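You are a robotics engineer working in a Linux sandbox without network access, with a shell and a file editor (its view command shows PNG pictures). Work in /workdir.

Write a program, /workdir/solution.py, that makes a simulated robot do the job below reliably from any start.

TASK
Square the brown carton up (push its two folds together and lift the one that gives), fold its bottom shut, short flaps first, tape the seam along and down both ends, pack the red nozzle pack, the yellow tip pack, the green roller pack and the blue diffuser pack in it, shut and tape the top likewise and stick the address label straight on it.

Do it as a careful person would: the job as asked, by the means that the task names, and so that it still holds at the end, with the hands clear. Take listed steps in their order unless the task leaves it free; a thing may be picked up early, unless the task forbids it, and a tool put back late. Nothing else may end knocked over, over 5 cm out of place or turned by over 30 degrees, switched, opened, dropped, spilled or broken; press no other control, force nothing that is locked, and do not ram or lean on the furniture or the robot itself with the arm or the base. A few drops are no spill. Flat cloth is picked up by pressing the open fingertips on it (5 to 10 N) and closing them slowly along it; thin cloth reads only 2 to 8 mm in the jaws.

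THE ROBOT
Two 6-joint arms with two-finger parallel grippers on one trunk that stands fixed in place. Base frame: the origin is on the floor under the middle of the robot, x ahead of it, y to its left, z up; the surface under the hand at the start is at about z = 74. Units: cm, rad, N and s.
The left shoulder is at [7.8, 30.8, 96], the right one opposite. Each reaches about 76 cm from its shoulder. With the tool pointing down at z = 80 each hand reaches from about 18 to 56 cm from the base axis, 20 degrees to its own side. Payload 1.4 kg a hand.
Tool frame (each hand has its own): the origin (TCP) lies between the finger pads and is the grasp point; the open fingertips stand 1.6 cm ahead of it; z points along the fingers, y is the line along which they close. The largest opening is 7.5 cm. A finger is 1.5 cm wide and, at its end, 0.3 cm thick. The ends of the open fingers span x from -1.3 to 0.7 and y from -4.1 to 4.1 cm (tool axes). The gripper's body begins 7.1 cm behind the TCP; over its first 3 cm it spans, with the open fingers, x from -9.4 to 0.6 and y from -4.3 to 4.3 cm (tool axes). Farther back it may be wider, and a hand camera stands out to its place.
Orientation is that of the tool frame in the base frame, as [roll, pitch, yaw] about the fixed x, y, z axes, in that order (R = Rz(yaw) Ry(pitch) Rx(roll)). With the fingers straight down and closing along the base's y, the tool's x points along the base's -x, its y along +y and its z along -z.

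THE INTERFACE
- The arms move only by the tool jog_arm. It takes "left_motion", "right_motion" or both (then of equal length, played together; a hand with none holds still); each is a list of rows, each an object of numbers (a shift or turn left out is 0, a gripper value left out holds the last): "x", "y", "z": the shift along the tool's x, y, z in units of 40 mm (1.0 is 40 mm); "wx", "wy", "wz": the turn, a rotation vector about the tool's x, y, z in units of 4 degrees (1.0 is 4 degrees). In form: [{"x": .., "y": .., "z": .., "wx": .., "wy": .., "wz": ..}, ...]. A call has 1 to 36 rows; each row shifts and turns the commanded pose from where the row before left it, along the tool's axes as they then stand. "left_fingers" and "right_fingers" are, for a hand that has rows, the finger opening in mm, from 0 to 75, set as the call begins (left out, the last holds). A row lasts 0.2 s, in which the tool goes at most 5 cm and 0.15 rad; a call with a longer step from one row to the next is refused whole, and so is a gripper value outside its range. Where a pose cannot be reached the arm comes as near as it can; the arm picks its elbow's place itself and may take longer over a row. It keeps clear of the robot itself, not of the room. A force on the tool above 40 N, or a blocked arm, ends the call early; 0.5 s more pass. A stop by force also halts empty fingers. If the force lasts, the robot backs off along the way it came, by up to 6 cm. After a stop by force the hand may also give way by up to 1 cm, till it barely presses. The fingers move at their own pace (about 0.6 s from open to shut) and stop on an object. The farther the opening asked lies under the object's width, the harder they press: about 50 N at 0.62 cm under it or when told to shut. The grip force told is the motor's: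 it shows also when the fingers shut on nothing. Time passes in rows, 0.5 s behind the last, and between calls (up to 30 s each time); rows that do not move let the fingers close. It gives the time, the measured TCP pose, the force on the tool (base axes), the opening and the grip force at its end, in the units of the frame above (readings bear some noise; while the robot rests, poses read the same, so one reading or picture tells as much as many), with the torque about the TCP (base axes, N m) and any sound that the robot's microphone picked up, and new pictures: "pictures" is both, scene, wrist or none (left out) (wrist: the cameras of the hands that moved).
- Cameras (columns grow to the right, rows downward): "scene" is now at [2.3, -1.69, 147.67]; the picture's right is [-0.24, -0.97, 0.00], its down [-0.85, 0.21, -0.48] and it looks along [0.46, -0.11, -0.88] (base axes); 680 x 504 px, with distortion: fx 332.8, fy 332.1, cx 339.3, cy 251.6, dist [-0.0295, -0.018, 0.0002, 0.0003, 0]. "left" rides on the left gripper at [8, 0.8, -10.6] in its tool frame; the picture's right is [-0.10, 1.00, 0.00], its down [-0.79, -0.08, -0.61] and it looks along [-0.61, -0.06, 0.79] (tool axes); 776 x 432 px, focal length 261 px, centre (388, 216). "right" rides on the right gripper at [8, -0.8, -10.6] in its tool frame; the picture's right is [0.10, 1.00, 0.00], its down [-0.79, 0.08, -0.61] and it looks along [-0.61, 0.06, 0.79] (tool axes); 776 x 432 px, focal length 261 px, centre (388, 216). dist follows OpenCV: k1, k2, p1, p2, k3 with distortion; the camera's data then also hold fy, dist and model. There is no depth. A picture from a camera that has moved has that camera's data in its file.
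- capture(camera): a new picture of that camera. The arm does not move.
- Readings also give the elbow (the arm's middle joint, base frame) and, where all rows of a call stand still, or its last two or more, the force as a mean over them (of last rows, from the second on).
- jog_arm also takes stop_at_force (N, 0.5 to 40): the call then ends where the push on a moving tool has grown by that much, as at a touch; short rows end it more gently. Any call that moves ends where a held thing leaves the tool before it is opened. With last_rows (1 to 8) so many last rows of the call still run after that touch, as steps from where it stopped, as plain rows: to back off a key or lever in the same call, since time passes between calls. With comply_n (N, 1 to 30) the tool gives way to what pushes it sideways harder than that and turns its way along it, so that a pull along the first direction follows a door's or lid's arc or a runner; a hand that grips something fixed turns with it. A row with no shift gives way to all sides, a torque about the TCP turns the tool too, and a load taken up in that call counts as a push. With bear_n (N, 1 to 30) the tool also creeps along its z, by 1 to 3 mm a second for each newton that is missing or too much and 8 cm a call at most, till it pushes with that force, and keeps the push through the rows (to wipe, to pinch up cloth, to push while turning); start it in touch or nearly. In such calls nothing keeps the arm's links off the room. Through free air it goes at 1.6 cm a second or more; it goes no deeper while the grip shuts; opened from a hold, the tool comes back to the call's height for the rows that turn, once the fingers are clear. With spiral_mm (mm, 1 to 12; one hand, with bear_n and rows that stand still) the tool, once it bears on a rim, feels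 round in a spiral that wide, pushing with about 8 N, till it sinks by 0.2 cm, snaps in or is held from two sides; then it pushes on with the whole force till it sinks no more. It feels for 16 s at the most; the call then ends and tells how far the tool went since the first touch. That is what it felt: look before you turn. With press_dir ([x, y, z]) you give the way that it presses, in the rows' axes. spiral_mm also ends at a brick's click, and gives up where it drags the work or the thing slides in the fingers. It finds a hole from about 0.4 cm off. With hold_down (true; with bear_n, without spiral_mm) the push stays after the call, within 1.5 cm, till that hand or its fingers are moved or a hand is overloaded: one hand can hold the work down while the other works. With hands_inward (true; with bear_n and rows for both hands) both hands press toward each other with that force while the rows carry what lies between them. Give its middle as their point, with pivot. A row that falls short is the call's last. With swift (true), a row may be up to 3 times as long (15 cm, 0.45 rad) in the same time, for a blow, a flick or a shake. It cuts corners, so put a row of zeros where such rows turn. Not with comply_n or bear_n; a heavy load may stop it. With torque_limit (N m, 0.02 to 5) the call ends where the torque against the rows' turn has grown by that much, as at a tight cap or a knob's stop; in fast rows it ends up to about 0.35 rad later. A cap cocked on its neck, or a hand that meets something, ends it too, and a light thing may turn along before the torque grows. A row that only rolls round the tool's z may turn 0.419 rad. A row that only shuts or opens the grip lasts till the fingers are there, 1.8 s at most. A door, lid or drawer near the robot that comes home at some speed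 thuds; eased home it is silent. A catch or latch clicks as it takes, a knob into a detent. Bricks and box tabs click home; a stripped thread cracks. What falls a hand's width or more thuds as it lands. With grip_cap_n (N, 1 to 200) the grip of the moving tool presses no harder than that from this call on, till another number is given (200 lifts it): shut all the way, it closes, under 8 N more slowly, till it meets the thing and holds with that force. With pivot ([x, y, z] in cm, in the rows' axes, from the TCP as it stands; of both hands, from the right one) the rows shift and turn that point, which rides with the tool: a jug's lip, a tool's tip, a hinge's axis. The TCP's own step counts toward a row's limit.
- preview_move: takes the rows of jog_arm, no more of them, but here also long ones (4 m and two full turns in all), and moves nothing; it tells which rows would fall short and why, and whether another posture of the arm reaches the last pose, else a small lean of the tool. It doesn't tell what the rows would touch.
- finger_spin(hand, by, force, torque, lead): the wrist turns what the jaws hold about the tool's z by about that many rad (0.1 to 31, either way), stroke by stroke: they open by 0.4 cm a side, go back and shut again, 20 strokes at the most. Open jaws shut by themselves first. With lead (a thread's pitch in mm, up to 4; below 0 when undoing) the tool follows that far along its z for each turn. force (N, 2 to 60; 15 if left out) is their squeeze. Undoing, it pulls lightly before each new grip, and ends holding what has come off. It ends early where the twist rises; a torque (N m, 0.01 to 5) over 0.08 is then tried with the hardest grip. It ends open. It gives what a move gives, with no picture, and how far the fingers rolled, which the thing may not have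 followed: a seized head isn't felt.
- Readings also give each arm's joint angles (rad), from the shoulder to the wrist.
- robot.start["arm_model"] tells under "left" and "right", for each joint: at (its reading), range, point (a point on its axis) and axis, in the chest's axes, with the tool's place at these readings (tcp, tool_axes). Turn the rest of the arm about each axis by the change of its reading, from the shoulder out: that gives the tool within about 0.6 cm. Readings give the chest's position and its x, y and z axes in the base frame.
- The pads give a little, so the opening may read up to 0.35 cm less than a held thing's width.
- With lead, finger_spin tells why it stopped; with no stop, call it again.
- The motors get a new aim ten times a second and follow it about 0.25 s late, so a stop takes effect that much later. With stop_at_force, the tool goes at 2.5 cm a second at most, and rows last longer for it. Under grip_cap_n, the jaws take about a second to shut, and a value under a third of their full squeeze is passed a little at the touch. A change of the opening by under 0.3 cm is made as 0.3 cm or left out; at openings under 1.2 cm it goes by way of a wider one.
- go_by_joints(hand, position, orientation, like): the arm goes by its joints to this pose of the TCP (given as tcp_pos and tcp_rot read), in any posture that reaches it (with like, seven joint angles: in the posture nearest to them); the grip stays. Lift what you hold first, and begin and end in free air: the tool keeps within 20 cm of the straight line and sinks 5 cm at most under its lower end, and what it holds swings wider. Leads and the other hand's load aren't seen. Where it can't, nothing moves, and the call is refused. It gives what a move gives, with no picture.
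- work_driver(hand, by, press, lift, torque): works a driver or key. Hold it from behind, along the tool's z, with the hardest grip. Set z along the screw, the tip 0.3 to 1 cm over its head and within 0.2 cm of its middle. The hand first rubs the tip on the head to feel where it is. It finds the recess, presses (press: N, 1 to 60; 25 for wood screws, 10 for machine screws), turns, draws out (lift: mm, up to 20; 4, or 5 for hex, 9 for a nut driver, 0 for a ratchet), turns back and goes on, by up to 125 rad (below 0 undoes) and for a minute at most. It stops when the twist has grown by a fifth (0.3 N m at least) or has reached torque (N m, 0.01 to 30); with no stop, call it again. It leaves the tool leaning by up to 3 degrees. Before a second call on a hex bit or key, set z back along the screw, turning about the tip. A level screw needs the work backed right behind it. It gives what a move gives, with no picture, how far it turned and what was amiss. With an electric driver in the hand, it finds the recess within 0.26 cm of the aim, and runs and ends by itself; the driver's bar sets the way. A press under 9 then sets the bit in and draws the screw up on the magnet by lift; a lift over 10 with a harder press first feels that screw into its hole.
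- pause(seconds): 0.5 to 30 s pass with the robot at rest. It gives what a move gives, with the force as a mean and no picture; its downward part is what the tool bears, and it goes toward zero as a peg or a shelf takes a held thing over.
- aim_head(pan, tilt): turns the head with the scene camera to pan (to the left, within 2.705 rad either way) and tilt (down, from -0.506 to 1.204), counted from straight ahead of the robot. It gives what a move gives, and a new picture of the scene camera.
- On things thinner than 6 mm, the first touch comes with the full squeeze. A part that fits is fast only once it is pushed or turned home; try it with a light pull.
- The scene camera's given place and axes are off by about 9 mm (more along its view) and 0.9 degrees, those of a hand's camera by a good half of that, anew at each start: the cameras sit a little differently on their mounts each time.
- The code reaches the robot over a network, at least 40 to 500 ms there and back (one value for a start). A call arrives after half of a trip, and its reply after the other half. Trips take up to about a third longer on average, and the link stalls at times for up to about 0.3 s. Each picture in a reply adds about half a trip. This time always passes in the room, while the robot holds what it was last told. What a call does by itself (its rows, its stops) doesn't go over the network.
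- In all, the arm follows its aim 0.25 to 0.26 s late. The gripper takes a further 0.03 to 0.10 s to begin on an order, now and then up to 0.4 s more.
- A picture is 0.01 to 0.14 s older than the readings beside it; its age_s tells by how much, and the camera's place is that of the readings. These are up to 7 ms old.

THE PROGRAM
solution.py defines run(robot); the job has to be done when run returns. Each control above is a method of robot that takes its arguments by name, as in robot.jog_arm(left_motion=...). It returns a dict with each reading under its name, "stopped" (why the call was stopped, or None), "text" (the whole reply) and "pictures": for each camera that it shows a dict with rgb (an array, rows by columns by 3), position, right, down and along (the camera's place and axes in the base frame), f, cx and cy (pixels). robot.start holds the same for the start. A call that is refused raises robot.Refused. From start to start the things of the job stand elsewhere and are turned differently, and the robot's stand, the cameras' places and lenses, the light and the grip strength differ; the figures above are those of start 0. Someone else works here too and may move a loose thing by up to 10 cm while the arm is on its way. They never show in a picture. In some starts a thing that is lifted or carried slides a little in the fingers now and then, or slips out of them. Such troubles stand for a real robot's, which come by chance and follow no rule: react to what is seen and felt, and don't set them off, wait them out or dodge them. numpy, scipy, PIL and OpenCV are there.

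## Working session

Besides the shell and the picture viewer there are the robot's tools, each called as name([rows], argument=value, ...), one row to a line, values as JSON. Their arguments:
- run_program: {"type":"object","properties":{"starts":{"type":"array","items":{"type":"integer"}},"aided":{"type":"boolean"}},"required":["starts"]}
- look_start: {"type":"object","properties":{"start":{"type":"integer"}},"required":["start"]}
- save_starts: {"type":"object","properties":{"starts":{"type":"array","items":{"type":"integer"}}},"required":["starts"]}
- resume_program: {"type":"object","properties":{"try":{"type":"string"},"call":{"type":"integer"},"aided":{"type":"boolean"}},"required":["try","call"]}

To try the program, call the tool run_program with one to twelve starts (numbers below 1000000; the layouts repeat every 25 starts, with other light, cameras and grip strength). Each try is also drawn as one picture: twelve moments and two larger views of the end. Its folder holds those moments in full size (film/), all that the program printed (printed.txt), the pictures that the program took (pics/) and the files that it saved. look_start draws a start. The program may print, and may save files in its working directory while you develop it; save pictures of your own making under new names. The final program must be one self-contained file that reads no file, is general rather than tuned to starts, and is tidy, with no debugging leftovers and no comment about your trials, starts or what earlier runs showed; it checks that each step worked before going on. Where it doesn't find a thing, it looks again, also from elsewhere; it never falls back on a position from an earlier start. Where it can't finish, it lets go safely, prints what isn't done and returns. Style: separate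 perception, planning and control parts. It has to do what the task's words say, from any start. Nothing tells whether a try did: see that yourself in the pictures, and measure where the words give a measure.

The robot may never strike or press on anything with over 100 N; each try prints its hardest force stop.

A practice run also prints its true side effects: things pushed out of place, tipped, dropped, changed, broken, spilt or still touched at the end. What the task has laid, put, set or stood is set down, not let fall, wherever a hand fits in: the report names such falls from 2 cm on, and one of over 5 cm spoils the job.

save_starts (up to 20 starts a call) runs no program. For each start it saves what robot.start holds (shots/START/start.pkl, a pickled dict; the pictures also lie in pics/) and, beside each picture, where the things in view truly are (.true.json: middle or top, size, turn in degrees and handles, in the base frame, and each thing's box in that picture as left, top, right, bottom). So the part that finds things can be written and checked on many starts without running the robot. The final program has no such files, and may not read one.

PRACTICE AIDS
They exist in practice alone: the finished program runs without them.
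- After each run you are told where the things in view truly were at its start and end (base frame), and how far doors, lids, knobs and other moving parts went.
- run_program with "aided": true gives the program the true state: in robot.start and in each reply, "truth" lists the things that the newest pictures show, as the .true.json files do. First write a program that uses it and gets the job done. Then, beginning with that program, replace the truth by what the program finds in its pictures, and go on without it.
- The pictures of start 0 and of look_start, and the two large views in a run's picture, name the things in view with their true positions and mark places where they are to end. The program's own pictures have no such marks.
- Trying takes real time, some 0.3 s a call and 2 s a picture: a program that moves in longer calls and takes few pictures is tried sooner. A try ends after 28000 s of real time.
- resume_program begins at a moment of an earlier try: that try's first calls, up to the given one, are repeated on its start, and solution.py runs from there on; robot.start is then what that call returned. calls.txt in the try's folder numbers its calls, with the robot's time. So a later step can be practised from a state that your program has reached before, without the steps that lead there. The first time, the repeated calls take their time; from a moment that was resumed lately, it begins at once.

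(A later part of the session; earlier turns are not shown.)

```bash
cd /workdir && cat src/c_poses.py
```

```text
# --- The flat carton ---

# A fingertip that presses on something flat: where (in that thing's frame) and how the hand leans.
Press = namedtuple("Press", "point lean swing camera")
LEANS = tuple(itertools.product((25, 35, 45, 55, 62, 68), (0, -30, 30), (-1, 1)))


def press_pose(side, frame, press, height=0.0, force=None):
    point = spot(frame, *press.point) + UP * height
    pose = placing(point, leaning(azimuth_from(side, point) + press.swing, press.lean, press.camera), finger_edge(-press.camera))
    return pose if force is None else bearing(side, pose, (point, force))


def plan_press(side, frames, points, blocks, table, touched=()):
    """How a fingertip can press on one of the points of a flat thing all along its frames."""
    def rate(press):
        if not all(within(table, spot(frame, *press.point), 2.5) for frame in frames):
            return -1.0
        poses = [press_pose(side, frame, press) for frame in frames] + [press_pose(side, frames[0], press, 3.0)]
        return fitness(side, poses, hand_balls(side, 0.0), blocks, touched)

    return best_of([Press(point, *lean) for point in points for lean in LEANS], rate,
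                   lambda press: 0.001 * (abs(press.lean - 35) + abs(press.swing)) + 0.01 * (press.camera != INWARD[side])
                   + 0.01 * points.index(press.point))


def plan_pull(name, pack, blocks, table):
    """A hand, frames and a press that pull a far pack towards that hand's shoulder; None if there are none."""
    for side in sorted(SIDES, key=lambda side: norm(pack.p - SHOULDER[side])):
        for swing, length in itertools.product((0, 25, -25, 50, -50), (9.0, 6.0)):
            way = rot_z(azimuth_from(side, pack.p) + swing) @ -AHEAD
            frames = sweep(pack, shifted(pack, way * length), 4)
            if min(gap_between(block_on(frame, PACKS[name]), blocks) for frame in frames[1:]) > 1.0:
                press = plan_press(side, frames, [tuple(pack.R.T @ way * -0.4 + UP * PACKS[name][2])], blocks, table)
                if press:
                    return frames, {side: press}
    return None


def sweep(start, goal, count=5):
    return [between(start, goal, t) for t in np.linspace(0, 1, count)]


def plan_drag(start, goal, blocks, table):
    """Frames and two presses that drag the flat carton to a goal, or as far towards it as one go allows; None if none do."""
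    points = {"left": [(x, y, 1.1) for y in (5, 8, 0) for x in (0, -4, 4, 9, -9)],
              "right": [(x, y, 1.3) for y in (-19, -15, -23) for x in (0, -4, 4, 9, -9)]}
    for part in (1.0, 0.6, 0.35):
        frames = sweep(start, between(start, goal, part))
        presses = {side: plan_press(side, frames, points[side], blocks, table) for side in SIDES}
        if all(presses.values()) and all(ball_clearance(*[arm_balls(side, press_pose(side, frame, presses[side]), hand_balls(side, 0.0))
                                                          for side in SIDES]) > 2.0 for frame in frames):
            return frames, presses
    return None


FORK_OPENING, OVERBEND = 0.5, 133.0
BRACING_TIP, FORK_TIP = finger_edge(1), finger_edge(-1, FORK_OPENING)


def bracing_pose(carton, point, angle=0.0, force=np.zeros(3)):
    """The left fingertip at the fold that stays down; it leans and then backs away as the short walls pass an angle."""
    point = point + carton.R @ LEFT * max(0.0, 9.2 * math.tan(math.radians(max(angle - 90, 0))) - 5.0)
    pose = placing(point, leaning(yaw_of(carton.R) - 65, np.interp(angle, (30, 105), (28, 58)), -1), BRACING_TIP)
    return bearing("left", pose, (point, force))


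def fork_pose(carton, point, force=np.zeros(3)):
    """The right fingertips, a little apart, at the fold that gives."""
    return bearing("right", placing(point, leaning(yaw_of(carton.R) + 65, 40, 1), FORK_TIP), (point, force))


def fold_arc(angle, radius=SHORT_WALL):
    """How far the fold that gives has come, in the carton's frame, when the short walls stand at an angle."""
    return vec(0.0, SHORT_WALL - radius * cos(angle), radius * sin(angle) - 0.5)


def plan_squaring_place(carton, station, blocks, table, bother):
    """Where the flat carton is best squared: where it lies, unless a place by the station is worth the bother."""
    def rate(frame):
        braced, giving = spot(frame, 0, FOLD_BRACED, 0), spot(frame, 0, FOLD_GIVING, 0)
        along = frame.R @ LEFT
        if not within(table, [braced + 3 * along, giving - 3 * along, frame.p], 6.0):
            return -1.0
        swept = min(gap_between(flat_block(f), blocks) for f in sweep(carton, frame)[1:]) - min(gap_between(flat_block(carton), blocks), 1.5)
        left = [bracing_pose(frame, braced + 0.5 * UP, angle) for angle in (0, 105, OVERBEND)]
        right = [fork_pose(frame, giving - 3.5 * along)] + [fork_pose(frame, giving + frame.R @ fold_arc(angle)) for angle in (60, OVERBEND)]
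        return min(0.05 + swept / 10, fitness("left", left, hand_balls("left", 0.0), blocks), fitness("right", right, hand_balls("right", FORK_OPENING), blocks))

    def cost(frame):
        offset = frame.p - station.p + 7.0 * LEFT
        return 0.008 * norm(offset * vec(1, 0.7, 0)) + 0.003 * abs(yaw_of(frame.R) + 3) + bother * (frame is not carton)

    places = [on_table(station.p[0] + x, station.p[1] + y, yaw) for x in range(-6, 5, 2) for y in range(-11, 6, 2) for yaw in (-15, -3, 9)]
    return best_of([carton] + places, rate, cost)


# --- Squeezing the box between two fingertips; a frame then stands for the point between them ---

Hold = namedtuple("Hold", "pitch lean")
LEVEL_HOLDS = tuple(Hold(pitch, lean) for pitch in range(-30, 100, 10) for lean in (24, 30, 40, 50, 60))
ROLLING_HOLDS = tuple(Hold(pitch, lean) for pitch in range(50, 95, 5) for lean in (35, 45, 55))
LIGHT_SQUEEZE, FIRM_SQUEEZE, STAND_OFF = 5.5, 8.0, 2.8


def squeeze_pose(side, frame, hold, gap=0.0, force=0.0):
    forward, inward = rot_y(-hold.pitch), INWARD[side] * LEFT
    R = tool_axes(forward @ -UP * cos(hold.lean) + inward * sin(hold.lean), forward @ -AHEAD)
    point = frame.p - frame.R @ inward * (HALF_LENGTH + gap)
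    pose = placing(point, frame.R @ R, finger_edge(INWARD[side]))
    return bearing(side, pose, (point, frame.R @ inward * force + 0.5 * UP)) if force else pose


def plan_holds(frames, holds, carton, blocks, least=0.0):
    """For both hands, a hold that lasts through the frames; None if there is none."""
    def rate(side, hold):
        hand = hand_balls(side, 0.0)
        poses = [squeeze_pose(side, frame, hold) for frame in frames[1::2]] + [squeeze_pose(side, frames[k], hold, STAND_OFF) for k in (0, -1)]
        commands = [squeeze_pose(side, frame, hold, 0.0, FIRM_SQUEEZE) for frame in frames[::2]]
        return min(reach_margin(side, *commands), 0.03 + fitness(side, [squeeze_pose(side, frames[0], hold)], hand, [], [carton]),
                   fitness(side, poses, hand, [*blocks, *ROBOT_BLOCKS])) - least

    chosen = {side: best_of(holds, functools.partial(rate, side), lambda hold: 0.0006 * abs(hold.lean - 43)) for side in SIDES}
    return chosen if all(chosen.values()) else None


def plan_shift(box, goal, form, blocks):
    """Where the box can be slid and turned to, the goal or part of the way, with the frames and holds for it; or None."""
    for part, (aside, least) in itertools.product((1.0, 0.6, 0.35), ((0.0, 0.04), (-4.5, 0.04), (0.0, 0.0), (-4.5, 0.0))):
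        place = between(box, goal, part)
        frames = [Pose(spot(frame, aside, 0, form.firm), frame.R) for frame in sweep(box, place)]
        holds = plan_holds(frames, LEVEL_HOLDS, form.solid(box), blocks, least)
        if holds:
            return place, frames, holds
    return None


def plan_roll(start, end, ahead, carton, blocks):
    """Frames and holds that roll the box forward onto the face that lies ahead of the grip; None if none do."""
    high = start.p[2] - TABLE

    def edge(angle):
        return rot_y(angle) @ vec(ahead, 0, -high)

    def landed(angle):
        return Pose(spot(end, -high, 0, 0) - end.R @ edge(angle), end.R)

    for turn in (90, 85, 80, 75, 70):
        frames = [start]
        for t in np.linspace(0, 1, 7):
            p, R = between(start, landed(turn), t)
            frames.append(Pose(vec(*p[:2], TABLE + 1.5 - edge(turn * t)[2]), R @ rot_y(turn * t)))
        frames += [Pose(landed(angle).p - UP * sink, end.R @ rot_y(turn)) for angle, sink in ((turn, 0), (45 + turn / 2, 0.3), (90, 0.3))]
        holds = plan_holds(frames, ROLLING_HOLDS, carton, blocks, 0.03)
        if holds:
            return frames, holds
    return None


# --- The flaps ---

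def flap_contacts(flap, top, angle, back=0.0):
    """In the box's frame: the point, tool axes and force of the fingertip that folds a flap and of the one that braces the box."""
    m, hinge = INWARD[flap.side], top + flap.rise
    if flap.end > 90:
        radius, lateral = np.interp(angle, (0, 45, 100), (5.6, 5.0, 5.4)), np.zeros(3)
        folding, bracing = pointing(np.interp(angle, (60, 130), (40, 24)), m * 90), pointing(40, -m * 90)
    else:
        radius, lateral = np.interp(angle, (0, 30, 60), (5.6, 5.0, 4.4)), LEFT * 0.5 * m
        folding, bracing = pointing(45, m * 55), pointing(55, -35) if flap.side == "right" else pointing(50, 75)
    force = flap.reach / 11.0 * np.interp(angle, (0, 15, 30, 45), (16, 26, 33, 36)) / radius
    way = np.interp(angle, (0, 15, 75, 90, 150), (10, 18, 72, 90, 150))
    tip = flap.out * (flap.half - radius * sin(angle) + 0.7 * cos(angle) + back) + UP * (hinge + radius * cos(angle) + 0.4 * sin(angle))
    wall = -flap.out * (flap.half + 0.8 + back) + UP * (hinge - 1.8)
    return {flap.side: (tip + lateral, folding, -force * (flap.out * cos(way) + UP * sin(way))),
            other(flap.side): (wall - lateral, bracing, force * flap.out * max(cos(way), 0.0))}


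def contact_pose(side, box, point, axes, force, effort=1.0):
    return bearing(side, placing(spot(box, *point), box.R @ axes), (spot(box, *point), box.R @ force * effort))


def flap_poses(box, flap, top, angle, back=0.0, effort=0.0):
    return {side: contact_pose(side, box, *contact, effort) for side, contact in flap_contacts(flap, top, angle, back).items()}


def straddle_pose(box, height, force=0.0):
    """The open left hand with one fingertip on each long flap."""
    point = spot(box, 0, 3.0, height)
    return bearing("left", placing(point, box.R @ pointing(40, -90)), (point, -UP * force))


# --- The packs ---

# Where a pack goes in the box: the hand's place across and along, its lean and pitch, and how far off its middle the pack is held.
Slot = namedtuple("Slot", "across along lean pitch overhang")
SLOTS = {"red": Slot(-2.7, -1.8, -7, 12, 2.4), "yellow": Slot(3.6, -6.0, 12, 34, -1.2),
         "green": Slot(-2.9, -6.2, -7, 34, -0.6), "blue": Slot(4.0, -1.8, 12, 12, 2.0)}
GRIP_HEIGHT, BOX_FLOOR, HOVER = 2.4, 0.7, 5.0

# How a pack is taken: the hand's azimuth as seen from the pack, its pitch and how far off its middle the pack is held.
Pick = namedtuple("Pick", "azimuth pitch overhang")


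def pick_pose(pack, pick, height=0.0):
    way = pack.R @ rot_z(pick.azimuth)
    return Pose(pack.p + way @ vec(pick.overhang, 0, GRIP_HEIGHT + height), way @ pointing(pick.pitch))


def picks_of(name, overhang):
    square = PACKS[name][0] - PACKS[name][1] < 0.1
    return [Pick(azimuth, pitch, overhang) for azimuth in range(0, 360, 90 if square else 180) for pitch in (6, 12, 20, 27, 34, 40, 45)]


def pick_fitness(side, pack, pick, blocks, opening=FULL_OPENING):
    return fitness(side, [pick_pose(pack, pick), pick_pose(pack, pick, HOVER)], hand_balls(side, opening), blocks)


def plan_pick(name, pack, blocks, least=0.0):
    """How the left hand takes a pack so that it will lie level in its slot, or None."""
    slot = SLOTS[name]
    picks = [pick for pick in picks_of(name, slot.overhang) if abs(pick.pitch - slot.pitch) <= 22]
    return best_of(picks, lambda pick: pick_fitness("left", pack, pick, blocks) - least, lambda pick: 0.006 * abs(pick.pitch - slot.pitch))


def plan_set_aside(side, name, pack, blocks, needed, table, standing):
    """A pick and a free place for a pack, outside the needed room, from which the left hand can pack it later; or None."""
    def rate(option):
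        pick, place = option
        solid = block_on(place, PACKS[name])
        if not within(table, corners(solid), 2.5) or reach_margin(side, pick_pose(place, pick)) < 0.02:
            return -1.0
        room = min(gap_between(solid, needed), gap_between(solid, blocks) - 2.8)
        if room < 0 or not plan_pick(name, place, [*blocks, *standing], 0.04):
            return -1.0
        return min(0.08 + room / 25, usable[pick], pick_fitness(side, place, pick, blocks))

    usable = {pick: pick_fitness(side, pack, pick, blocks) for pick in picks_of(name, 0.0)}
    picks = sorted((pick for pick in usable if usable[pick] > 0), key=lambda pick: 0.002 * abs(pick.pitch - 25) - usable[pick])[:3]
    options = [(pick, on_table(x, y, azimuth - pick.azimuth)) for pick in picks for azimuth in (-90, -45, 0, 45)
               for x in np.arange(26.0, 66.0, 2.5) for y in np.arange(-10.0, 45.0, 2.5)]
    return best_of(options, rate, lambda option: 0.0012 * norm(option[1].p - vec(42, 38, TABLE)))


def packing_way(box, slot):
    """The left hand's poses from above the open box down to a slot."""
    def at(across, along, height, lean, pitch):
        return Pose(spot(box, across, along, height), box.R @ rot_y(-lean) @ pointing(pitch, -90))
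    low = BOX_FLOOR + GRIP_HEIGHT
    return [at(0, -5.6, 22.0, 6, 38), at(0, -6.1, 11.5, 3, 36), at(slot.across, slot.along - 0.2, low + 3.5, slot.lean, slot.pitch),
            at(slot.across, slot.along, low, slot.lean, slot.pitch)]


def plan_station(blocks, table):
    """Where the box stands while it is folded and packed."""
    def rate(box):
        poses = {"left": [pose for slot in SLOTS.values() for pose in packing_way(box, slot)], "right": []}
        for flap, top in itertools.product(FLAPS, (BOTTOM_UP, UPRIGHT)):
            for step in ((0, 2.5, 0), (45, 0, 1), (flap.end, 0, 1)):
                for side, pose in flap_poses(box, flap, top, *step).items():
                    poses[side].append(pose)
        return min(0.06 + edge_distance(table, corners(box_block(box, 0))) / 25, 0.04 + gap_between(block_on(box, (26, 24, 1)), blocks) / 25,
                   *(0.04 + fitness(side, poses[side], hand_balls(side, 0.0), blocks) for side in SIDES))

    places = [on_table(x, y, 0) for x in range(34, 52) for y in range(-9, 6)]
    return best_of(places, rate, lambda box: 0.004 * norm(box.p - vec(42.5, -3.5, TABLE)))


def room_needed(station):
    """The room that the box and the hands take at the station, with what the box hides behind it."""
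    return [block_on(station, (80.0, 60.0, 10.0), x=22.0, y=-12.0)]


# --- The tape gun ---

GUN_GRASP = Pose(vec(-5.8, -1.75, -0.8), pointing(-12, 180))
GUN_MIDDLE, GUN_WEIGHT = vec(2.2, -1.0, 0.0), 5.0
GUN_BALLS = np.array([(3.75 + 3 * cos(a), 0.85 + 3 * sin(a), 0, 3.0) for a in range(0, 360, 60)] + [(11.5, -2.8, 0, 2.8)]
                     + [(14.15, -5.05, z, 1.3) for z in (-1.7, 1.7)] + [(x, -1.75, 0, 1.6) for x in (-14, -11, -8)], float)
GUN_IN_HAND = np.column_stack([(GUN_BALLS[:, :3] - GUN_GRASP.p) @ GUN_GRASP.R, GUN_BALLS[:, 3]])
WALL = HALF_LENGTH + ROLLER_RADIUS

# Where the roller waits behind the box to be looked at: along the seam, above the box's top, and the gun's lean.
LINING_UP = (-17.5, -2.0, -3)


def gun_grasp_pose(gun, height=0.0):
    return Pose(spot(gun, *(GUN_GRASP.p + UP * (GUN_HEIGHT + height))), gun.R @ GUN_GRASP.R)


def carrying(pose):
    """The command under which the right hand stands at a pose with the gun's weight in it."""
    return bearing("right", pose, (spot(pose, *(GUN_MIDDLE - GUN_GRASP.p) @ GUN_GRASP.R), UP * GUN_WEIGHT))


def gun_fitness(gun, blocks):
    """Above zero where the gun lies so that it can be taken up for taping."""
    return fitness("right", [gun_grasp_pose(gun, height) for height in (0.0, 8.0)], hand_balls("right", 6.0), blocks)


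# How the end of the handle is held to tow the gun over the table; as the jaws shut, they turn the gun by skew.
Tow = namedtuple("Tow", "pitch lean skew")
TOW_POINT = vec(-12.8, -1.75, 0.0)


def towing_pose(gun, tow, height=0.0):
    return placing(spot(gun, *TOW_POINT) + UP * (1.8 + height), gun.R @ pointing(tow.pitch, 0, tow.lean))


def turned_about(frame, point, angle):
    """A frame turned about one of its points."""
    return Pose(spot(Pose(spot(frame, *point), frame.R @ rot_z(angle)), *-point), frame.R @ rot_z(angle))


def gun_sweep(start, goal):
    """The gun's frames on a way along which its roll runs straight."""
    ends = [Pose(spot(frame, *GUN_ROLL), frame.R) for frame in (start, goal)]
    return [Pose(spot(frame, *-GUN_ROLL), frame.R) for frame in sweep(*ends)]


def plan_tow(gun, places, suits, cost, blocks, table):
    """The frames and the hold by which the gun is towed to the cheapest of the places that suits; None if none does."""
    def reached(frame, tow):
        return fitness("right", [towing_pose(frame, tow, height) for height in (0.0, HOVER)], hand_balls("right", 5.5), blocks)

    tows = [Tow(*values) for values in itertools.product((10, 20, 30, 40, 48), (0, -6, -12), (0, -10, -20, -28))]
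    starts = {tow: turned_about(gun, TOW_POINT, tow.skew) for tow in tows}
    margins = {tow: reached(starts[tow], tow) for tow in tows}
    room = min(2.0, *(gap_between(part, blocks) for part in gun_blocks(gun)))

    def tow_to(place):
        return best_of([tow for tow in tows if margins[tow] > 0], lambda tow: min(margins[tow], reached(place, tow)),
                       lambda tow: 0.004 * abs(tow.lean) + 0.003 * abs(tow.skew) + 0.0005 * abs(tow.pitch - 25))

    def rate(place):
        margin = suits(place)
        tow = tow_to(place) if margin > 0 else None
        if tow is None:
            return -1.0
        parts = [part for frame in gun_sweep(starts[tow], place)[1:] for part in gun_blocks(frame)]
        return min(margin, margins[tow] + 0.05, reached(place, tow) + 0.05, edge_distance(table, corners(parts[-2])) / 20,
                   0.1 + (min(gap_between(part, blocks) for part in parts) - room) / 10)

    place = best_of(places, rate, cost)
    return place and (gun_sweep(starts[tow_to(place)], place), tow_to(place))


def plan_tow_ready(gun, blocks, table):
    """A short tow to where the gun can be taken up."""
    places = [shifted(turned_about(gun, GUN_ROLL, turn), vec(x, y, 0)) for x in range(-24, 13, 3) for y in range(-18, 19, 3)
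              for turn in range(-21, 90, 7)]
    return plan_tow(gun, places, lambda place: gun_fitness(place, blocks) - 0.07,
                    lambda place: 0.004 * norm(spot(place, *GUN_ROLL) - spot(gun, *GUN_ROLL)) + 0.0012 * angle_between(place.R, gun.R), blocks, table)


def plan_tow_home(gun, home, blocks, table):
    """A tow back to where the gun was found, as closely as the arm can."""
    places = [shifted(turned_about(home, vec(0, 0, 0), turn), vec(x, y, 0)) for x in (0, -1, -2) for y in (0, 1, 2) for turn in range(0, -21, -4)]
    return plan_tow(gun, places, lambda place: 0.1, lambda place: 0.02 * norm(place.p - home.p) + 0.003 * angle_between(place.R, home.R), blocks, table)


def taping_pose(box, at, lean, roller=GUN_ROLLER, force=None):
    """The right hand when the roller is at a point of the box's frame and the gun's handle leans ahead of it by an angle."""
    way = box.R @ LEFT
    down = -UP * cos(lean) - way * sin(lean)
    R = np.column_stack([down, np.cross(np.cross(UP, way), down), np.cross(UP, way)])
    point = spot(box, *at)
    pose = Pose(point + R @ (GUN_GRASP.p - roller), R @ GUN_GRASP.R)
    if force is None:
        return pose
    return bearing("right", pose, (point + R @ (GUN_MIDDLE - roller), UP * GUN_WEIGHT), (point, box.R @ vec(0, *force)))


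def taping_course(box, top):
    """Some poses of the right hand along the tape's course: before the left hand lets go of the flaps, and after it."""
    first = (LINING_UP, (-WALL - 3.5, -5.5, -10), (-WALL - 1.5, 1.2, -10), (-4.0, 1.2, 0))
    second = ((8.0, 1.2, 52), (WALL, 0.0, 52), (WALL, -6.5, 52), (WALL, -6.5, 22), (WALL + 4.0, -5.5, 22))
    return [[taping_pose(box, (0, along, top + height), lean, force=(0, 0)) for along, height, lean in part] for part in (first, second)]


def plan_hold_down(box, top, blocks):
    """A pose of the shut left hand on the taped box that keeps farthest from the gun at the second end."""
    gun_hand = np.vstack([hand_balls("right", 2.6), GUN_IN_HAND])
    gun_arm = np.vstack([arm_balls("right", pose, gun_hand) for pose in taping_course(box, top)[1]])

    def rate(pose):
        margin = fitness("left", [pose, shifted(pose, UP * 3)], hand_balls("left", 0.0), blocks)
        return margin if margin < 0.03 else min(margin, 0.03 + ball_clearance(arm_balls("left", pose, hand_balls("left", 0.0)), gun_arm) / 100)

    return best_of([placing(spot(box, 3.8, along, top), pointing(pitch, azimuth)) for along in (-3, -1, 1)
                    for pitch in (30, 40, 50) for azimuth in range(-115, -30, 15)], rate)


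def plan_taping_place(station, top, blocks, table):
    """Where and how the box stands while it is taped."""
    gun_hand = np.vstack([hand_balls("right", 2.6), GUN_IN_HAND])

    def rate(box):
        course = sum(taping_course(box, top), [])
        margin = min(reach_margin("right", *course), reach_margin("left", straddle_pose(box, top + 9.0), straddle_pose(box, top, 20)),
                     0.1 + edge_distance(table, corners(box_block(box, 0))) / 30)
        for pose in course if margin > 0 else ():
            margin = min(margin, (clearance(arm_balls("right", pose, gun_hand), blocks) - 1.0) / 15)
        return min(margin, min(gap_between(box_block(frame, 1), blocks) for frame in sweep(station, box)) / 15) if margin > 0 else margin

    places = [on_table(x, y, yaw) for x in np.arange(35, 53, 1.5) for y in np.arange(-18, 8, 1.5) for yaw in (54, 58)]
    return best_of(places, rate, lambda box: 0.003 * norm(box.p - station.p + 3 * LEFT) + 0.002 * abs(yaw_of(box.R) - 57))


# --- The label ---

# How the label is held: the hand's azimuth as seen from the label, how steeply it dips, and the camera's side.
Pinch = namedtuple("Pinch", "swing dip camera")
LABEL_OVERLAP = 1.8


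def label_pose(label, pinch, along, height=0.0):
    """The left hand with its fingertips that far onto the label."""
    tip = spot(label, along - LABEL_LENGTH / 2, 0, FEEDER_HEIGHT + height)
    return placing(tip, leaning(yaw_of(label.R) + pinch.swing, 90 - pinch.dip, pinch.camera))


def laying_pose(box, pinch, back, height, turn=0.0):
    """The left hand holding the label by its end over the box's top."""
    tip = spot(box, 0, LABEL_LENGTH / 2 - LABEL_OVERLAP + back, UPRIGHT + height)
    return placing(tip, leaning(yaw_of(box.R) - 90 + pinch.swing + turn, 90 - max(pinch.dip, 22), pinch.camera))


def plan_label(label, box, blocks, table):
    """A place for the box, best where it stands, and a pinch with which the label can be taken and laid on it; or None."""
    def rate(option):
        place, pinch = option
        solid = box_block(place, UPRIGHT)
        taking = [label_pose(label, pinch, along, height) for along, height in ((LABEL_OVERLAP, 0), (-2.5, 0), (-6, 5))]
        laying = [laying_pose(place, pinch, back, height) for back, height in ((0, 1.2), (0, 7), (7, 3))]
        margin = min(reach_margin("left", *taking, *laying), 0.1 + edge_distance(table, corners(solid)) / 30)
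        if margin < 0:
            return margin
        margin = min(margin, fitness("left", taking, hand_balls("left", 3.0), [solid], blocks),
                     fitness("left", laying, hand_balls("left", 0.0), blocks, [solid]) + 0.05, gap_between(solid, blocks) / 15)
        return margin if margin < 0 or place is box or holdable(*place.p[:2], yaw_of(place.R)) else -1.0

    @functools.lru_cache(maxsize=None)
    def holdable(*place):
        frame = on_table(*place)
        return plan_holds([shifted(frame, UP * shut_form(UPRIGHT).firm)] * 2, LEVEL_HOLDS, box_block(frame, UPRIGHT), blocks, 0.02)

    pinches = [Pinch(*values) for values in itertools.product((0, -10, 10, -20, 20, -30, 30), (14, 20, 26), (1, -1))]
    places = [box] + [on_table(box.p[0] + x, y, yaw) for x in (-6, -3, 0) for y in range(-24, 13, 3) for yaw in (0, 15, 30, 45)]
    return best_of(list(itertools.product(places, pinches)), rate,
                   lambda option: 0.001 * (abs(option[1].swing) + 2 * abs(option[1].dip - 18)) + 0.002 * norm(option[0].p - box.p)
                   + 0.08 * (option[0] is not box))


def plan_dab(box, blocks):
    """The pose of the shut right hand that presses on a point of the label, as a function of that point and the force."""
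    def pose(axes, across, along, height, force=0.0):
        point = spot(box, across, along, UPRIGHT + height)
        return bearing("right", placing(point, box.R @ pointing(*axes)), (point, -UP * force))

    def rate(axes):
        return 0.2 + fitness("right", [pose(axes, x, y, 0.0) for x in (-2.2, 2.2) for y in (-4.0, 4.0)], hand_balls("right", 0.0), blocks)

    axes = max(itertools.product((20, 30, 40, 50), (20, 0, -20, -40)), key=lambda axes: min(rate(axes), 0.3) - 0.001 * (axes[0] - axes[1]))
    return functools.partial(pose, axes)
```

```bash
cd /workdir && sed -n 285,400p src/e_job.py
```

```text
        self.bend_over(carton, braced, giving, int(lean))

    def bend_over(self, carton, braced, giving, start):
        """Leads the fold that gives well past square and holds it there, so that the card springs back to square."""
        def hands(angle, radius=SHORT_WALL, effort=1.0):
            point = giving + carton.R @ fold_arc(angle, radius)
            push = unit(braced - point) * np.interp(angle, (40, 60, 100, 120), (7, 3.5, 2, 0.5)) - UP * np.interp(angle, (100, 120), (0, 2))
            brace = (carton.R @ -LEFT * np.interp(angle, (40, 60), (5, 2)) - UP * 6.0) * (angle < 118)
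            return {"left": bracing_pose(carton, braced + UP * 0.4 * (angle >= 118), angle, brace), "right": fork_pose(carton, point, push * effort)}

        self.arms.move(together([hands(angle) for angle in [*range(start, 114, 10), 117, 122, 128, OVERBEND]]), step=1.2, turn=3.0)
        self.bench.form = tube_form(88.0)
        self.arms.pause(20.0)
        back = [hands(angle, radius, 0.0)["right"] for angle, radius in ((120, 15), (105, 15), (95, 15.3), (85, 15.5), (75, 16), (65, 18.5))]
        self.arms.move({"right": back}, step=1.4)

    # --- Moving the box between the fingertips ---

    def squeeze_along(self, frames, holds, easing=()):
        """Leads the box through frames between two fingertips; through the last frames the squeeze eases by factors."""
        arms = self.arms

        def hands(frame, gap, effort=0.0):
            return {side: squeeze_pose(side, frame, holds[side], gap, self.squeeze * effort) for side in SIDES}

        self.approach(hands(frames[0], STAND_OFF))
        arms.move(together([hands(frames[0], 0.0), hands(frames[0], 0.0, 1.0)]), step=1.1)
        left, right = (arms.point(side, finger_edge(INWARD[side])) for side in SIDES)
        gap = float(np.clip((left - right) @ frames[0].R @ LEFT / 2 - HALF_LENGTH, -1.0, 1.0))
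        efforts = [1.0] * (len(frames) - len(easing)) + list(easing)
        arms.move(together([hands(frame, gap, effort) for frame, effort in zip(frames, efforts)]), step=1.1, turn=3.3)
        arms.move(together([hands(frames[-1], gap), hands(frames[-1], STAND_OFF)]), step=1.2)

    def shift_box(self, goal, distance=2.0, angle=6.0):
        bench = self.bench
        for _ in range(4):
            if alike(bench.carton, goal, distance, angle):
                return
            beyond = Pose(goal.p, between(bench.carton, goal, 1.06).R)
            place, frames, holds = expect(plan_shift(bench.carton, beyond, bench.form, bench.blocks("carton")), "the box cannot be shifted")
            self.squeeze_along(frames, holds)
            self.see_carton(near=place)
        expect(alike(bench.carton, goal, 2 * distance, 2 * angle), "the box does not come to its place")

    def roll_box(self, grip, ahead, form, face, behind=0.0):
        """Rolls the box forward to the station, held at grip (x, z); its middle ends that far behind the fingertips."""
        bench = self.bench

        def plan():
            start = Pose(vec(*bench.solid().centre[:2], TABLE + grip[1]) + bench.carton.R @ AHEAD * grip[0], bench.carton.R)
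            return plan_roll(start, self.station, ahead, bench.solid(), bench.blocks("carton"))

        way = plan() if alike(bench.carton, self.station, 14.0, 25.0) else None
        if not way:
            self.shift_box(self.station)
            way = expect(plan(), "the box cannot be rolled")
        before = bench.form, bench.carton
        try:
            self.squeeze_along(*way, easing=(0.7, 0.45, 0.2))
        except Trouble:
            self.free_hands()
        try:
            self.see_carton(form, shifted(self.station, -AHEAD * behind))
            expect(top_face(self.eyes.scene(), bench.solid()) == face, "the box has not rolled")
        except Trouble:
            bench.form, bench.carton = before
            raise

    def stand_bottom_up(self):
        self.square_up()
        self.roll_box((-3.0, HALF_WIDTH + 0.5), HALF_TUBE + 3.0, standing_form(BOTTOM_UP), "open")

    def lay_over(self):
        self.squeeze = FIRM_SQUEEZE
        self.roll_box((0.0, 11.5), HALF_WIDTH, LYING, "plain", 11.5 - BOTTOM_UP / 2)

    def stand_upright(self):
        self.roll_box((11.5 - BOTTOM_UP / 2, HALF_WIDTH), BOTTOM_UP - 11.5, standing_form(UPRIGHT), "open")

    # --- The flaps ---

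    def fold_flap(self, number, top):
        """Leads a fingertip along a flap's arc, while the other hand braces the box and feels how far it gives way."""
        self.shift_box(self.station, 3.0, 10.0)
        arms, box, flap = self.arms, self.bench.carton, FLAPS[number]
        side = flap.side

        def felt(hand):
            return box.R.T @ (arms.point(hand) - box.p)

        self.approach(flap_poses(box, flap, top, 0, 2.5))
        arms.move(flap_poses(box, flap, top, 0, effort=1.0), step=0.8)
        braced, drift, given = felt(other(side)), np.zeros(3), np.zeros(3)
        for angle in [*range(15, int(flap.end) - 8, 15), flap.end, flap.end]:
            contacts = flap_contacts(flap, top, angle)
            (tip, axes, force), (wall, brace_axes, brace) = contacts[side], contacts[other(side)]
            flat = angle == flap.end == 90
            arms.move({side: contact_pose(side, box, tip + given + drift, axes, force, 1.0 + 0.4 * flat),
                       other(side): contact_pose(other(side), box, wall + flap.out * ((braced - wall) @ flap.out), brace_axes, brace)}, step=0.8)
            given = flap.out * ((felt(other(side)) - braced) @ flap.out) if angle < 75 else given
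            lag = tip + given - felt(side)
            drift = np.clip(drift + 0.7 * lag * vec(1, 1, 1 - flat), -3.0, 3.0)
        folded = norm(lag[:2]) < 1.8 and -1.9 < lag[2] < 1.3
        arms.pause((6.0 if flat else 14.0) if folded else 0.5)
        steps = [(angle, 0.0) for angle in np.arange(flap.end - 18, 30, -20)] + [(20, 2.5)]
        back = [flap_poses(shifted(box, box.R @ given), flap, top, *step) for step in steps]
        arms.move({side: [poses[side] for poses in back], other(side): back[-1][other(side)]}, step=1.6, turn=5.0)
        self.see_carton(standing_form(top, number + folded))
        expect(folded, f"the {flap.name} flap is not folded")

    def fold(self, top):
        for number in range(len(FLAPS)):
            self.attempt(self.fold_flap, number, top)

    # --- The tape ---
```

```bash
cd /workdir && cat src/d_control.py && cat dev/x20.py
```

```text
# =====================================================================================================================
# Control: moving the soft arms and the head, and the steps of the job.
# =====================================================================================================================

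class Trouble(Exception):
    """A step did not work."""


def expect(condition, trouble):
    """Passes on what holds, and raises Trouble for what does not."""
    if not condition:
        raise Trouble(trouble)
    return condition


def together(steps):
    """A list of goals for some hands, as a list for each hand."""
    return {side: [step[side] for step in steps] for side in steps[0]}


class Arms:
    """Keeps the commanded pose of both hands and turns tool poses into the robot's rows."""

    def __init__(self, robot):
        self.robot = robot
        self.reply = robot.start
        self.aim = {side: self.pose(side) for side in SIDES}
        self.load = {side: np.zeros((0, 4)) for side in SIDES}
        self.heard = ""

    def pose(self, side):
        turn = Rotation.from_euler("xyz", self.reply[side + "_tcp_rot"]).as_matrix()
        return Pose(np.array(self.reply[side + "_tcp_pos"], float), turn)

    def point(self, side, offset=TIP):
        return spot(self.pose(side), *offset)

    def opening(self, side):
        return float(self.reply[side + "_finger_gap"])

    def hand(self, side):
        return np.vstack([hand_balls(side, round(self.opening(side), 1)), self.load[side]])

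    def lagging(self, side, goal):
        """The command for a goal close by, given how far the hand lags behind its command here."""
        now, aim = self.pose(side), self.aim[side]
        return Pose(goal.p + aim.p - now.p, aim.R @ now.R.T @ goal.R)

    def send(self, paths, fingers, options):
        """One call of the robot. Returns whether the hands were sent all the way."""
        call = dict(options)
        ways = {side: [self.aim[side]] + path for side, path in paths.items()}
        for side, way in ways.items():
            steps = [np.r_[a.R.T @ (b.p - a.p), np.degrees(turn_of(a.R.T @ b.R))] / 4.0 for a, b in zip(way, way[1:])]
            call[side + "_motion"] = [dict(zip(("x", "y", "z", "wx", "wy", "wz"), map(float, step))) for step in steps]
        call.update({side + "_fingers": float(np.clip(10 * value, 0, 75)) for side, value in fingers.items()})
        try:
            self.reply = self.robot.jog_arm(**call)
        except self.robot.Refused as refusal:
            raise Trouble(f"a move was refused: {refusal}") from refusal
        self.heard += str(self.reply.get("heard") or "")
        short = re.search(r"out of reach.*?row (\d+).*?short by ([\d.]+) cm and ([\d.]+) rad", self.reply["text"])
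        for side, way in ways.items():
            if self.reply["stopped"]:
                self.aim[side] = self.pose(side)
            elif short:
                a, b = way[int(short[1]) - 1], way[int(short[1])]
                missing = (float(short[2]) + 20 * float(short[3])) / (norm(b.p - a.p) + 20 * norm(turn_of(a.R.T @ b.R)) + 1e-6)
                self.aim[side] = between(b, a, min(missing, 1.0))
            else:
                self.aim[side] = way[-1]
        expect(not self.reply["stopped"], f"a move was stopped: {self.reply['stopped']}")
        return not short

    def move(self, goals, step=1.0, turn=3.5, fingers=None, wait=0, **options):
        """Moves hands in step along straight lines through their goals, at most step cm and turn degrees a row."""
        goals = {side: goal if isinstance(goal, list) else [goal] for side, goal in goals.items()}
        at = {side: self.aim[side] for side in goals}
        paths = {side: [] for side in goals}
        for k in range(max(map(len, goals.values()))):
            to = {side: within_reach(side, goal[min(k, len(goal) - 1)]) for side, goal in goals.items()}
            count = 1 + int(max(max(norm(to[s].p - at[s].p) / step, angle_between(at[s].R, to[s].R) / turn) for s in to))
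            for side in to:
                paths[side] += [between(at[side], to[side], (i + 1) / count) for i in range(count)]
            at = to
        paths = {side: path + path[-1:] * wait for side, path in paths.items()}
        return all(self.send({side: path[first:first + 36] for side, path in paths.items()}, fingers or {}, options)
                   for first in range(0, max(map(len, paths.values())), 36))

    def grip(self, side, opening, force=200.0):
        self.move({side: self.aim[side]}, fingers={side: opening}, wait=3, grip_cap_n=force)

    def let_go(self, side, opening):
        self.load[side] = np.zeros((0, 4))
        self.grip(side, opening)

    def settle(self, goals, fingers=None, tolerance=0.3):
        """Takes out what the hands lag behind their goals, and sets the fingers meanwhile."""
        for _ in range(3):
            again = {}
            for side, goal in goals.items():
                now, aim = self.pose(side), self.aim[side]
                if norm(goal.p - now.p) > tolerance or side in (fingers or {}):
                    again[side] = Pose(aim.p + np.clip(goal.p - now.p, -1.5, 1.5), between(now, goal, 0.7).R @ now.R.T @ aim.R)
            if again:
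                self.move(again, fingers=fingers, wait=1 if fingers else 0)
            fingers = None

    def travel(self, goals, blocks, keep=2.5, shut=True):
        """Brings hands to their goals by ways that keep clear of the blocks and of each other; empty hands shut."""
        goals = {side: goal for side, goal in goals.items() if not alike(goal, self.aim[side], 0.05, 0.2)}
        hands = {side: self.hand(side) for side in SIDES}
        ways = {}
        for order in itertools.permutations(goals):
            at, ways = dict(self.aim), {}
            for side in order:
                beside = arm_balls(other(side), at[other(side)], hands[other(side)])
                ways[side], at[side] = plan_travel(side, at[side], goals[side], hands[side], blocks, beside, keep), goals[side]
            if all(ways.values()):
                break
        expect(all(ways.values()), "there is no free way for a hand")
        both = len(ways) == 2 and in_step(ways, hands)
        for part in [both] if both else [{side: way} for side, way in ways.items()]:
            fingers = {side: 0.0 for side in part if shut and not len(self.load[side]) and self.opening(side) > 0.2
                       and clearance(arm_balls(side, self.pose(side), hands[side]), blocks) > 0.5}
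            expect(self.move(part, step=4.8, turn=8.2, fingers=fingers), "a hand fell short on its way")

    def pause(self, seconds):
        self.reply = self.robot.pause(seconds=seconds)


class Eyes:
    """Takes pictures and finds the things in them."""

    HEAD_POSES = ((0.0, 1.0), (-0.45, 0.95), (0.35, 1.0))

    def __init__(self, robot, arms):
        self.robot, self.arms = robot, arms
        self.mount, self.head = np.zeros(6), None

    def picture(self, head):
        if head == self.head:
            return self.robot.capture(camera="scene")["pictures"]["scene"]
        self.head = head
        return self.robot.aim_head(pan=head[0], tilt=head[1])["pictures"]["scene"]

    def calibrate(self):
        heads = ((-0.75, 1.1), (0.0, 1.2), (0.75, 1.1), (0.0, 0.65), self.HEAD_POSES[0])
        self.mount = calibrate_head([self.picture(head) for head in heads][::-1])

    def scene(self, head=HEAD_POSES[0]):
        hiding = [arm_balls(side, self.arms.pose(side), hand_balls(side, round(self.arms.opening(side), 1))) for side in SIDES]
        return View(self.picture(head), self.mount, np.vstack(hiding))

    def hand(self, side):
        return View(self.robot.capture(camera=side)["pictures"][side])

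    def find(self, finders):
        """The fits of those things that are found, each by its finder; for what is missed the head looks again, turned."""
        found = {}
        for head in self.HEAD_POSES:
            view = self.scene(head)
            fits = {name: finder(view) for name, finder in finders.items() if name not in found}
            found.update({name: fit.values for name, fit in fits.items() if trusted(fit)})
            if len(found) == len(finders):
                break
        return found
def short_flap_pose(side, box, top, angle, force=0.0):
    m = INWARD[side]
    tip = spot(box, 0, -m * (11.15 - 6.0 * sin(angle) + 0.9 * cos(angle)), top - 0.6 + 6.0 * cos(angle) + 0.4 * sin(angle))
    pose = placing(tip, box.R @ pointing(np.interp(angle, (60, 130), (40, 24)), m * 90))
    return bearing(side, pose, (tip, box.R @ vec(0, m * cos(angle), -sin(angle)) * force))
def experiment(job, px):
    arms, box, top = job.arms, job.bench.carton, BOTTOM_UP
    def hands(angle, force=0.0):
        return {side: short_flap_pose(side, box, top, angle, force) for side in SIDES}
    job.approach(hands(-30))
    arms.move(together([hands(angle, 3.5 * min(angle / 50, 1)) for angle in (0, 20, 40, 60)]), step=1.2)
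    arms.move(together([hands(angle, 3.5 * min(angle / 50, 1)) for angle in (80, 100)]), step=1.2)
    arms.pause(1)
```

```bash
cd /workdir && cat src/a_geometry.py
```

```text
import contextlib
import functools
import itertools
import math
import re
from collections import namedtuple

import cv2
import numpy as np
from scipy import optimize
from scipy.spatial.transform import Rotation

# =====================================================================================================================
# Geometry: frames, the arms' kinematics and the sizes of the things. Lengths are in cm, angles in degrees unless said.
# =====================================================================================================================

AHEAD, LEFT, UP = np.eye(3)
TABLE = 74.0
SIDES = ("left", "right")
INWARD = {"left": -1.0, "right": 1.0}

Pose = namedtuple("Pose", "p R")
Block = namedtuple("Block", "centre R half")


def vec(*values):
    return np.array(values, float)


def norm(v):
    return float(np.linalg.norm(v))


def unit(v):
    return np.asarray(v, float) / norm(v)


def sin(angle):
    return math.sin(math.radians(angle))


def cos(angle):
    return math.cos(math.radians(angle))


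def wrap(angle, period=360.0):
    return (angle + period / 2) % period - period / 2


def rot_x(angle):
    c, s = cos(angle), sin(angle)
    return np.array([[1, 0, 0], [0, c, -s], [0, s, c]])


def rot_y(angle):
    c, s = cos(angle), sin(angle)
    return np.array([[c, 0, s], [0, 1, 0], [-s, 0, c]])


def rot_z(angle):
    c, s = cos(angle), sin(angle)
    return np.array([[c, -s, 0], [s, c, 0], [0, 0, 1]])


def turn_of(R):
    """The rotation vector (rad) of a rotation matrix."""
    return cv2.Rodrigues(np.asarray(R, float))[0].ravel()


def turned_by(w):
    """The rotation matrix of a rotation vector (rad)."""
    return cv2.Rodrigues(np.asarray(w, float))[0]


def angle_between(Ra, Rb):
    return math.degrees(math.acos(np.clip((np.trace(Ra.T @ Rb) - 1) / 2, -1, 1)))


def pointing(pitch, yaw=0.0, roll=0.0):
    """Tool axes with the fingers down, then leaning forward by pitch and to the left by roll, then turned by yaw."""
    return rot_z(yaw) @ rot_x(roll) @ rot_y(-pitch) @ np.diag([-1.0, 1.0, -1.0])


def tool_axes(z, x):
    """Tool axes with the fingers along z and the camera's side towards x."""
    z = unit(z)
    x = unit(x - z * np.dot(x, z))
    return np.column_stack([x, np.cross(z, x), z])


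def leaning(azimuth, lean, camera):
    """Tool axes with one finger above the other, leaning towards an azimuth, and the camera to the left (1) or right (-1)."""
    return tool_axes(rot_z(azimuth) @ vec(sin(lean), 0, -cos(lean)), rot_z(azimuth) @ LEFT * camera)


TIP = vec(0.0, 0.0, 1.6)
FINGER_THICKNESS, FULL_OPENING = 0.3, 7.5


def finger_edge(sign, opening=0.0):
    """The outer edge of one fingertip, in tool axes."""
    return TIP + LEFT * sign * (opening / 2 + FINGER_THICKNESS)


def placing(point, R, offset=TIP):
    """The tool pose that puts a point of the hand (offset, in tool axes) on a point of the room."""
    return Pose(point - R @ offset, R)


def shifted(pose, shift):
    return Pose(pose.p + shift, pose.R)


def between(a, b, t):
    return Pose(a.p + (b.p - a.p) * t, a.R @ turned_by(turn_of(a.R.T @ b.R) * t))


# An arm's links, its joints' limits (rad) and their stiffness (N m / rad).
SHOULDER = {side: vec(6.01, -30.0 * INWARD[side], 96.02) for side in SIDES}
SHOULDER_OUT, UPPER_ARM, FOREARM, FOREARM_BEND, WRIST_LINK, HAND_LINK, HAND_CRANK = 2.0, 26.4, 25.225, 0.24, 7.39, 16.64, 4.4
JOINT_LOW = vec(-2.583, -1.536, 0.035, -1.536, 0.035, -2.059)
JOINT_HIGH = vec(3.019, 2.059, 3.054, 1.536, 3.107, 2.059)
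JOINT_STIFFNESS = vec(80, 80, 80, 10, 10, 10)
CAMERA_HEAD = vec(8.3, 0.8, -11.2)
STAND_FRONT, STAND_TOP = 16.0, 85.5


def solve_joints(side, pose):
    """The joint angles for a tool pose, and by how much (rad) the tightest joint stays within its limits."""
    m = INWARD[side]
    wrist = pose.p - HAND_LINK * pose.R[:, 2] - HAND_CRANK * pose.R[:, 0] - SHOULDER[side]
    pan = math.atan2(wrist[1], wrist[0])
    local = rot_z(-math.degrees(pan)) @ pose.R
    bend = math.asin(min(1.0, max(-1.0, -local[1, 2])))
    pitch = (math.atan2(local[0, 2], local[2, 2]) + 1.0) % (2 * math.pi) - 1.0
    roll = math.atan2(local[1, 0], local[1, 1])
    out = math.hypot(wrist[0], wrist[1]) - SHOULDER_OUT - WRIST_LINK * math.sin(pitch)
    high = wrist[2] - WRIST_LINK * math.cos(pitch)
    span = math.hypot(out, high)
    elbow = math.acos(min(1.0, max(-1.0, (span ** 2 - UPPER_ARM ** 2 - FOREARM ** 2) / (2 * UPPER_ARM * FOREARM))))
    lift = math.atan2(out, high) - math.atan2(FOREARM * math.sin(elbow), UPPER_ARM + FOREARM * math.cos(elbow))
    q = vec(m * pan, lift, elbow + FOREARM_BEND, pitch - lift - elbow - FOREARM_BEND, math.pi / 2 + m * bend, m * roll)
    return q, min((q - JOINT_LOW).min(), (JOINT_HIGH - q).min(), (UPPER_ARM + FOREARM - span) / 12.0)


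def arm_chain(side, q):
    """For joint angles: the places and axes of the six joints, and the tool pose."""
    m = INWARD[side]
    plane = rot_z(math.degrees(m * q[0]))
    pitch = q[1] + q[2] + q[3]
    places = [SHOULDER[side], SHOULDER[side] + SHOULDER_OUT * plane[:, 0]]
    for length, angle in ((UPPER_ARM, q[1]), (FOREARM, q[1] + q[2] - FOREARM_BEND), (WRIST_LINK, pitch)):
        places.append(places[-1] + length * (math.sin(angle) * plane[:, 0] + math.cos(angle) * UP))
    wrist = plane @ rot_y(math.degrees(pitch))
    R = wrist @ rot_x(math.degrees(m * (q[4] - math.pi / 2))) @ rot_z(math.degrees(m * q[5]))
    axes = [m * UP, plane[:, 1], plane[:, 1], plane[:, 1], m * wrist[:, 0], m * R[:, 2]]
    tool = Pose(places[4] + HAND_LINK * R[:, 2] + HAND_CRANK * R[:, 0], R)
    return np.array(places + [places[4]]), np.array(axes), tool


def reach_margin(side, *poses):
    """How well the arm reaches all these poses, with its camera clear of the stand and the table; below zero it cannot."""
    least = np.inf
    for pose in poses:
        x, _, z = pose.p + pose.R @ (CAMERA_HEAD * vec(1, -INWARD[side], 1))
        room = min(math.hypot(max(x - STAND_FRONT, 0), max(z - STAND_TOP, 0)) - 3.0, z - TABLE - 3.5)
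        least = min(least, solve_joints(side, pose)[1], room / 12.0)
    return least


def within_reach(side, pose):
    """The pose itself, or the one that the arm comes to with its joints held just within their limits."""
    q, margin = solve_joints(side, pose)
    if margin > 0.01:
        return pose
    q[2] = max(q[2], FOREARM_BEND + 0.12)
    return arm_chain(side, np.clip(q, JOINT_LOW + 0.012, JOINT_HIGH - 0.012))[2]


def bearing(side, pose, *loads):
    """The command under which the soft arm stands at a pose while the hand exerts forces; a load is (point, force in N)."""
    q = solve_joints(side, pose)[0]
    places, axes, tool = arm_chain(side, q)
    torques = sum(np.einsum("ij,ij->i", np.cross((point - places) / 100.0, force), axes) for point, force in loads)
    moved = arm_chain(side, q + torques / JOINT_STIFFNESS)[2]
    return Pose(pose.p + moved.p - tool.p, moved.R @ tool.R.T @ pose.R)


def exerted(side, aim, pose, point):
    """The force (N) that a hand exerts at a point, told by how far its joints have given way; the wrist rubs least."""
    q = solve_joints(side, pose)[0]
    places, axes, _ = arm_chain(side, q)
    weights = vec(1, 1, 1, 8, 8, 8)
    levers = np.cross(axes, (point - places) / 100.0) * weights[:, None]
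    return np.linalg.lstsq(levers, (solve_joints(side, aim)[0] - q) * JOINT_STIFFNESS * weights, rcond=None)[0]


def yaw_of(R):
    return math.degrees(math.atan2(R[1, 0], R[0, 0]))


def azimuth_from(side, point):
    """The direction in which an arm stretches towards a point."""
    return math.degrees(math.atan2(point[1] - SHOULDER[side][1], point[0] - SHOULDER[side][0]))


def on_table(x, y, yaw):
    """A frame that lies on the table."""
    return Pose(vec(x, y, TABLE), rot_z(yaw))


def spot(frame, x, y, z):
    """A point given in a frame."""
    return frame.p + frame.R @ vec(x, y, z)


def block(centre, yaw, size):
    return Block(np.asarray(centre, float), rot_z(yaw), np.asarray(size, float) / 2)


def block_on(frame, size, x=0.0, y=0.0):
    """A block that stands on a frame's plane."""
    return Block(spot(frame, x, y, size[2] / 2), frame.R, np.asarray(size, float) / 2)


def corners(solid):
    return solid.centre + np.array(list(itertools.product((-1, 1), repeat=3))) * solid.half @ solid.R.T


def clearance(balls, blocks):
    """The least distance between balls and blocks; below zero they overlap."""
    least = np.inf
    for centre, R, half in blocks:
        beyond = np.abs((balls[:, :3] - centre) @ R) - half
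        distance = np.linalg.norm(np.maximum(beyond, 0), axis=1) + np.minimum(beyond.max(axis=1), 0)
        least = min(least, (distance - balls[:, 3]).min())
    return least


def gap_between(solid, blocks):
    """The distance along the table between a block that stands on it and other blocks."""
    across = [np.linspace(-half, half, 2 + int(half)) for half in solid.half[:2]]
    points = [vec(*(solid.centre + solid.R @ vec(x, y, 0))[:2], TABLE + 0.5, 0.0) for x, y in itertools.product(*across)]
    return clearance(np.array(points), blocks)


def edge_distance(table, points):
    """How far the outermost of the points lies within the table's edges."""
    return float((table.half[:2] - np.abs((np.atleast_2d(points) - table.centre) @ table.R)[:, :2]).min())


def within(table, points, margin=0.0):
    return edge_distance(table, points) > margin


def alike(a, b, distance, angle):
    return norm(a.p - b.p) < distance and angle_between(a.R, b.R) < angle


# The carton: its frame lies under its middle, with y along the seam. While it is flat, the frame lies under the middle
# of the lower long wall, with the bottom flaps towards -x and the fold that gives on the -y side.
HALF_WIDTH, HALF_LENGTH, FLAP = 7.85, 11.35, 7.5
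HALF_TUBE = 12.55
FLAT_SIZE, FLAT_MIDDLE = (2 * HALF_TUBE, 37.0, 1.0), -7.5
BOTTOM_UP, UPRIGHT = 17.85, 10.45
FOLD_BRACED, FOLD_GIVING, SHORT_WALL = 11.0, -26.0, 15.0

# The upper flaps of the standing box, in the order of folding: the hand that folds it, its outward direction, how far
# out and how far above the box's top its hinge lies, its half length, how far it is folded and where it then rests.
Flap = namedtuple("Flap", "name side out half rise reach end rest")
FLAPS = (Flap("left", "left", LEFT, 11.15, -0.6, 7.4, 141.0, 90.0), Flap("right", "right", -LEFT, 11.15, -0.6, 7.4, 141.0, 90.0),
         Flap("far", "right", AHEAD, 7.7, -0.25, 11.0, 90.0, 53.0), Flap("near", "left", -AHEAD, 7.7, -0.25, 11.0, 90.0, 53.0))

PACKS = {"red": (8.0, 5.4, 3.0), "yellow": (6.2, 4.2, 2.8), "green": (4.6, 4.6, 3.2), "blue": (7.2, 3.6, 3.0)}

# The label's frame lies under its middle, with x towards the back of the feeder.
LABEL_LENGTH, LABEL_WIDTH, FEEDER_HEIGHT = 11.4, 7.6, 7.5

# The tape gun: x runs from the handle to the roller, z along the roll's axis; lying, its middle is at GUN_HEIGHT.
GUN_HEIGHT, TAPE_WIDTH = 2.9, 4.8
GUN_ROLL, ROLL_RADIUS = vec(3.75, 0.85, 0.0), 5.4
GUN_ROLLER, ROLLER_RADIUS = vec(14.15, -5.05, 0.0), 1.2
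GUN_HANDLE = Block(vec(-8.7, -1.75, 0.0), np.eye(3), vec(6.3, 1.3, 1.1))


def flat_block(frame):
    return block_on(frame, FLAT_SIZE, y=FLAT_MIDDLE)


def box_block(frame, height):
    return block_on(frame, (2 * HALF_WIDTH, 2 * HALF_LENGTH, height))


def feeder_block(label):
    return block_on(label, (11.8, 12.0, FEEDER_HEIGHT), x=2.6)


def gun_blocks(frame):
    return [block_on(frame, (12.6, 2.6, 4.0), -8.7, -1.75), block_on(frame, (10.8, 10.8, 5.6), 3.75, 0.85),
            block_on(frame, (8.0, 7.5, 5.8), 12.0, -2.7)]
```

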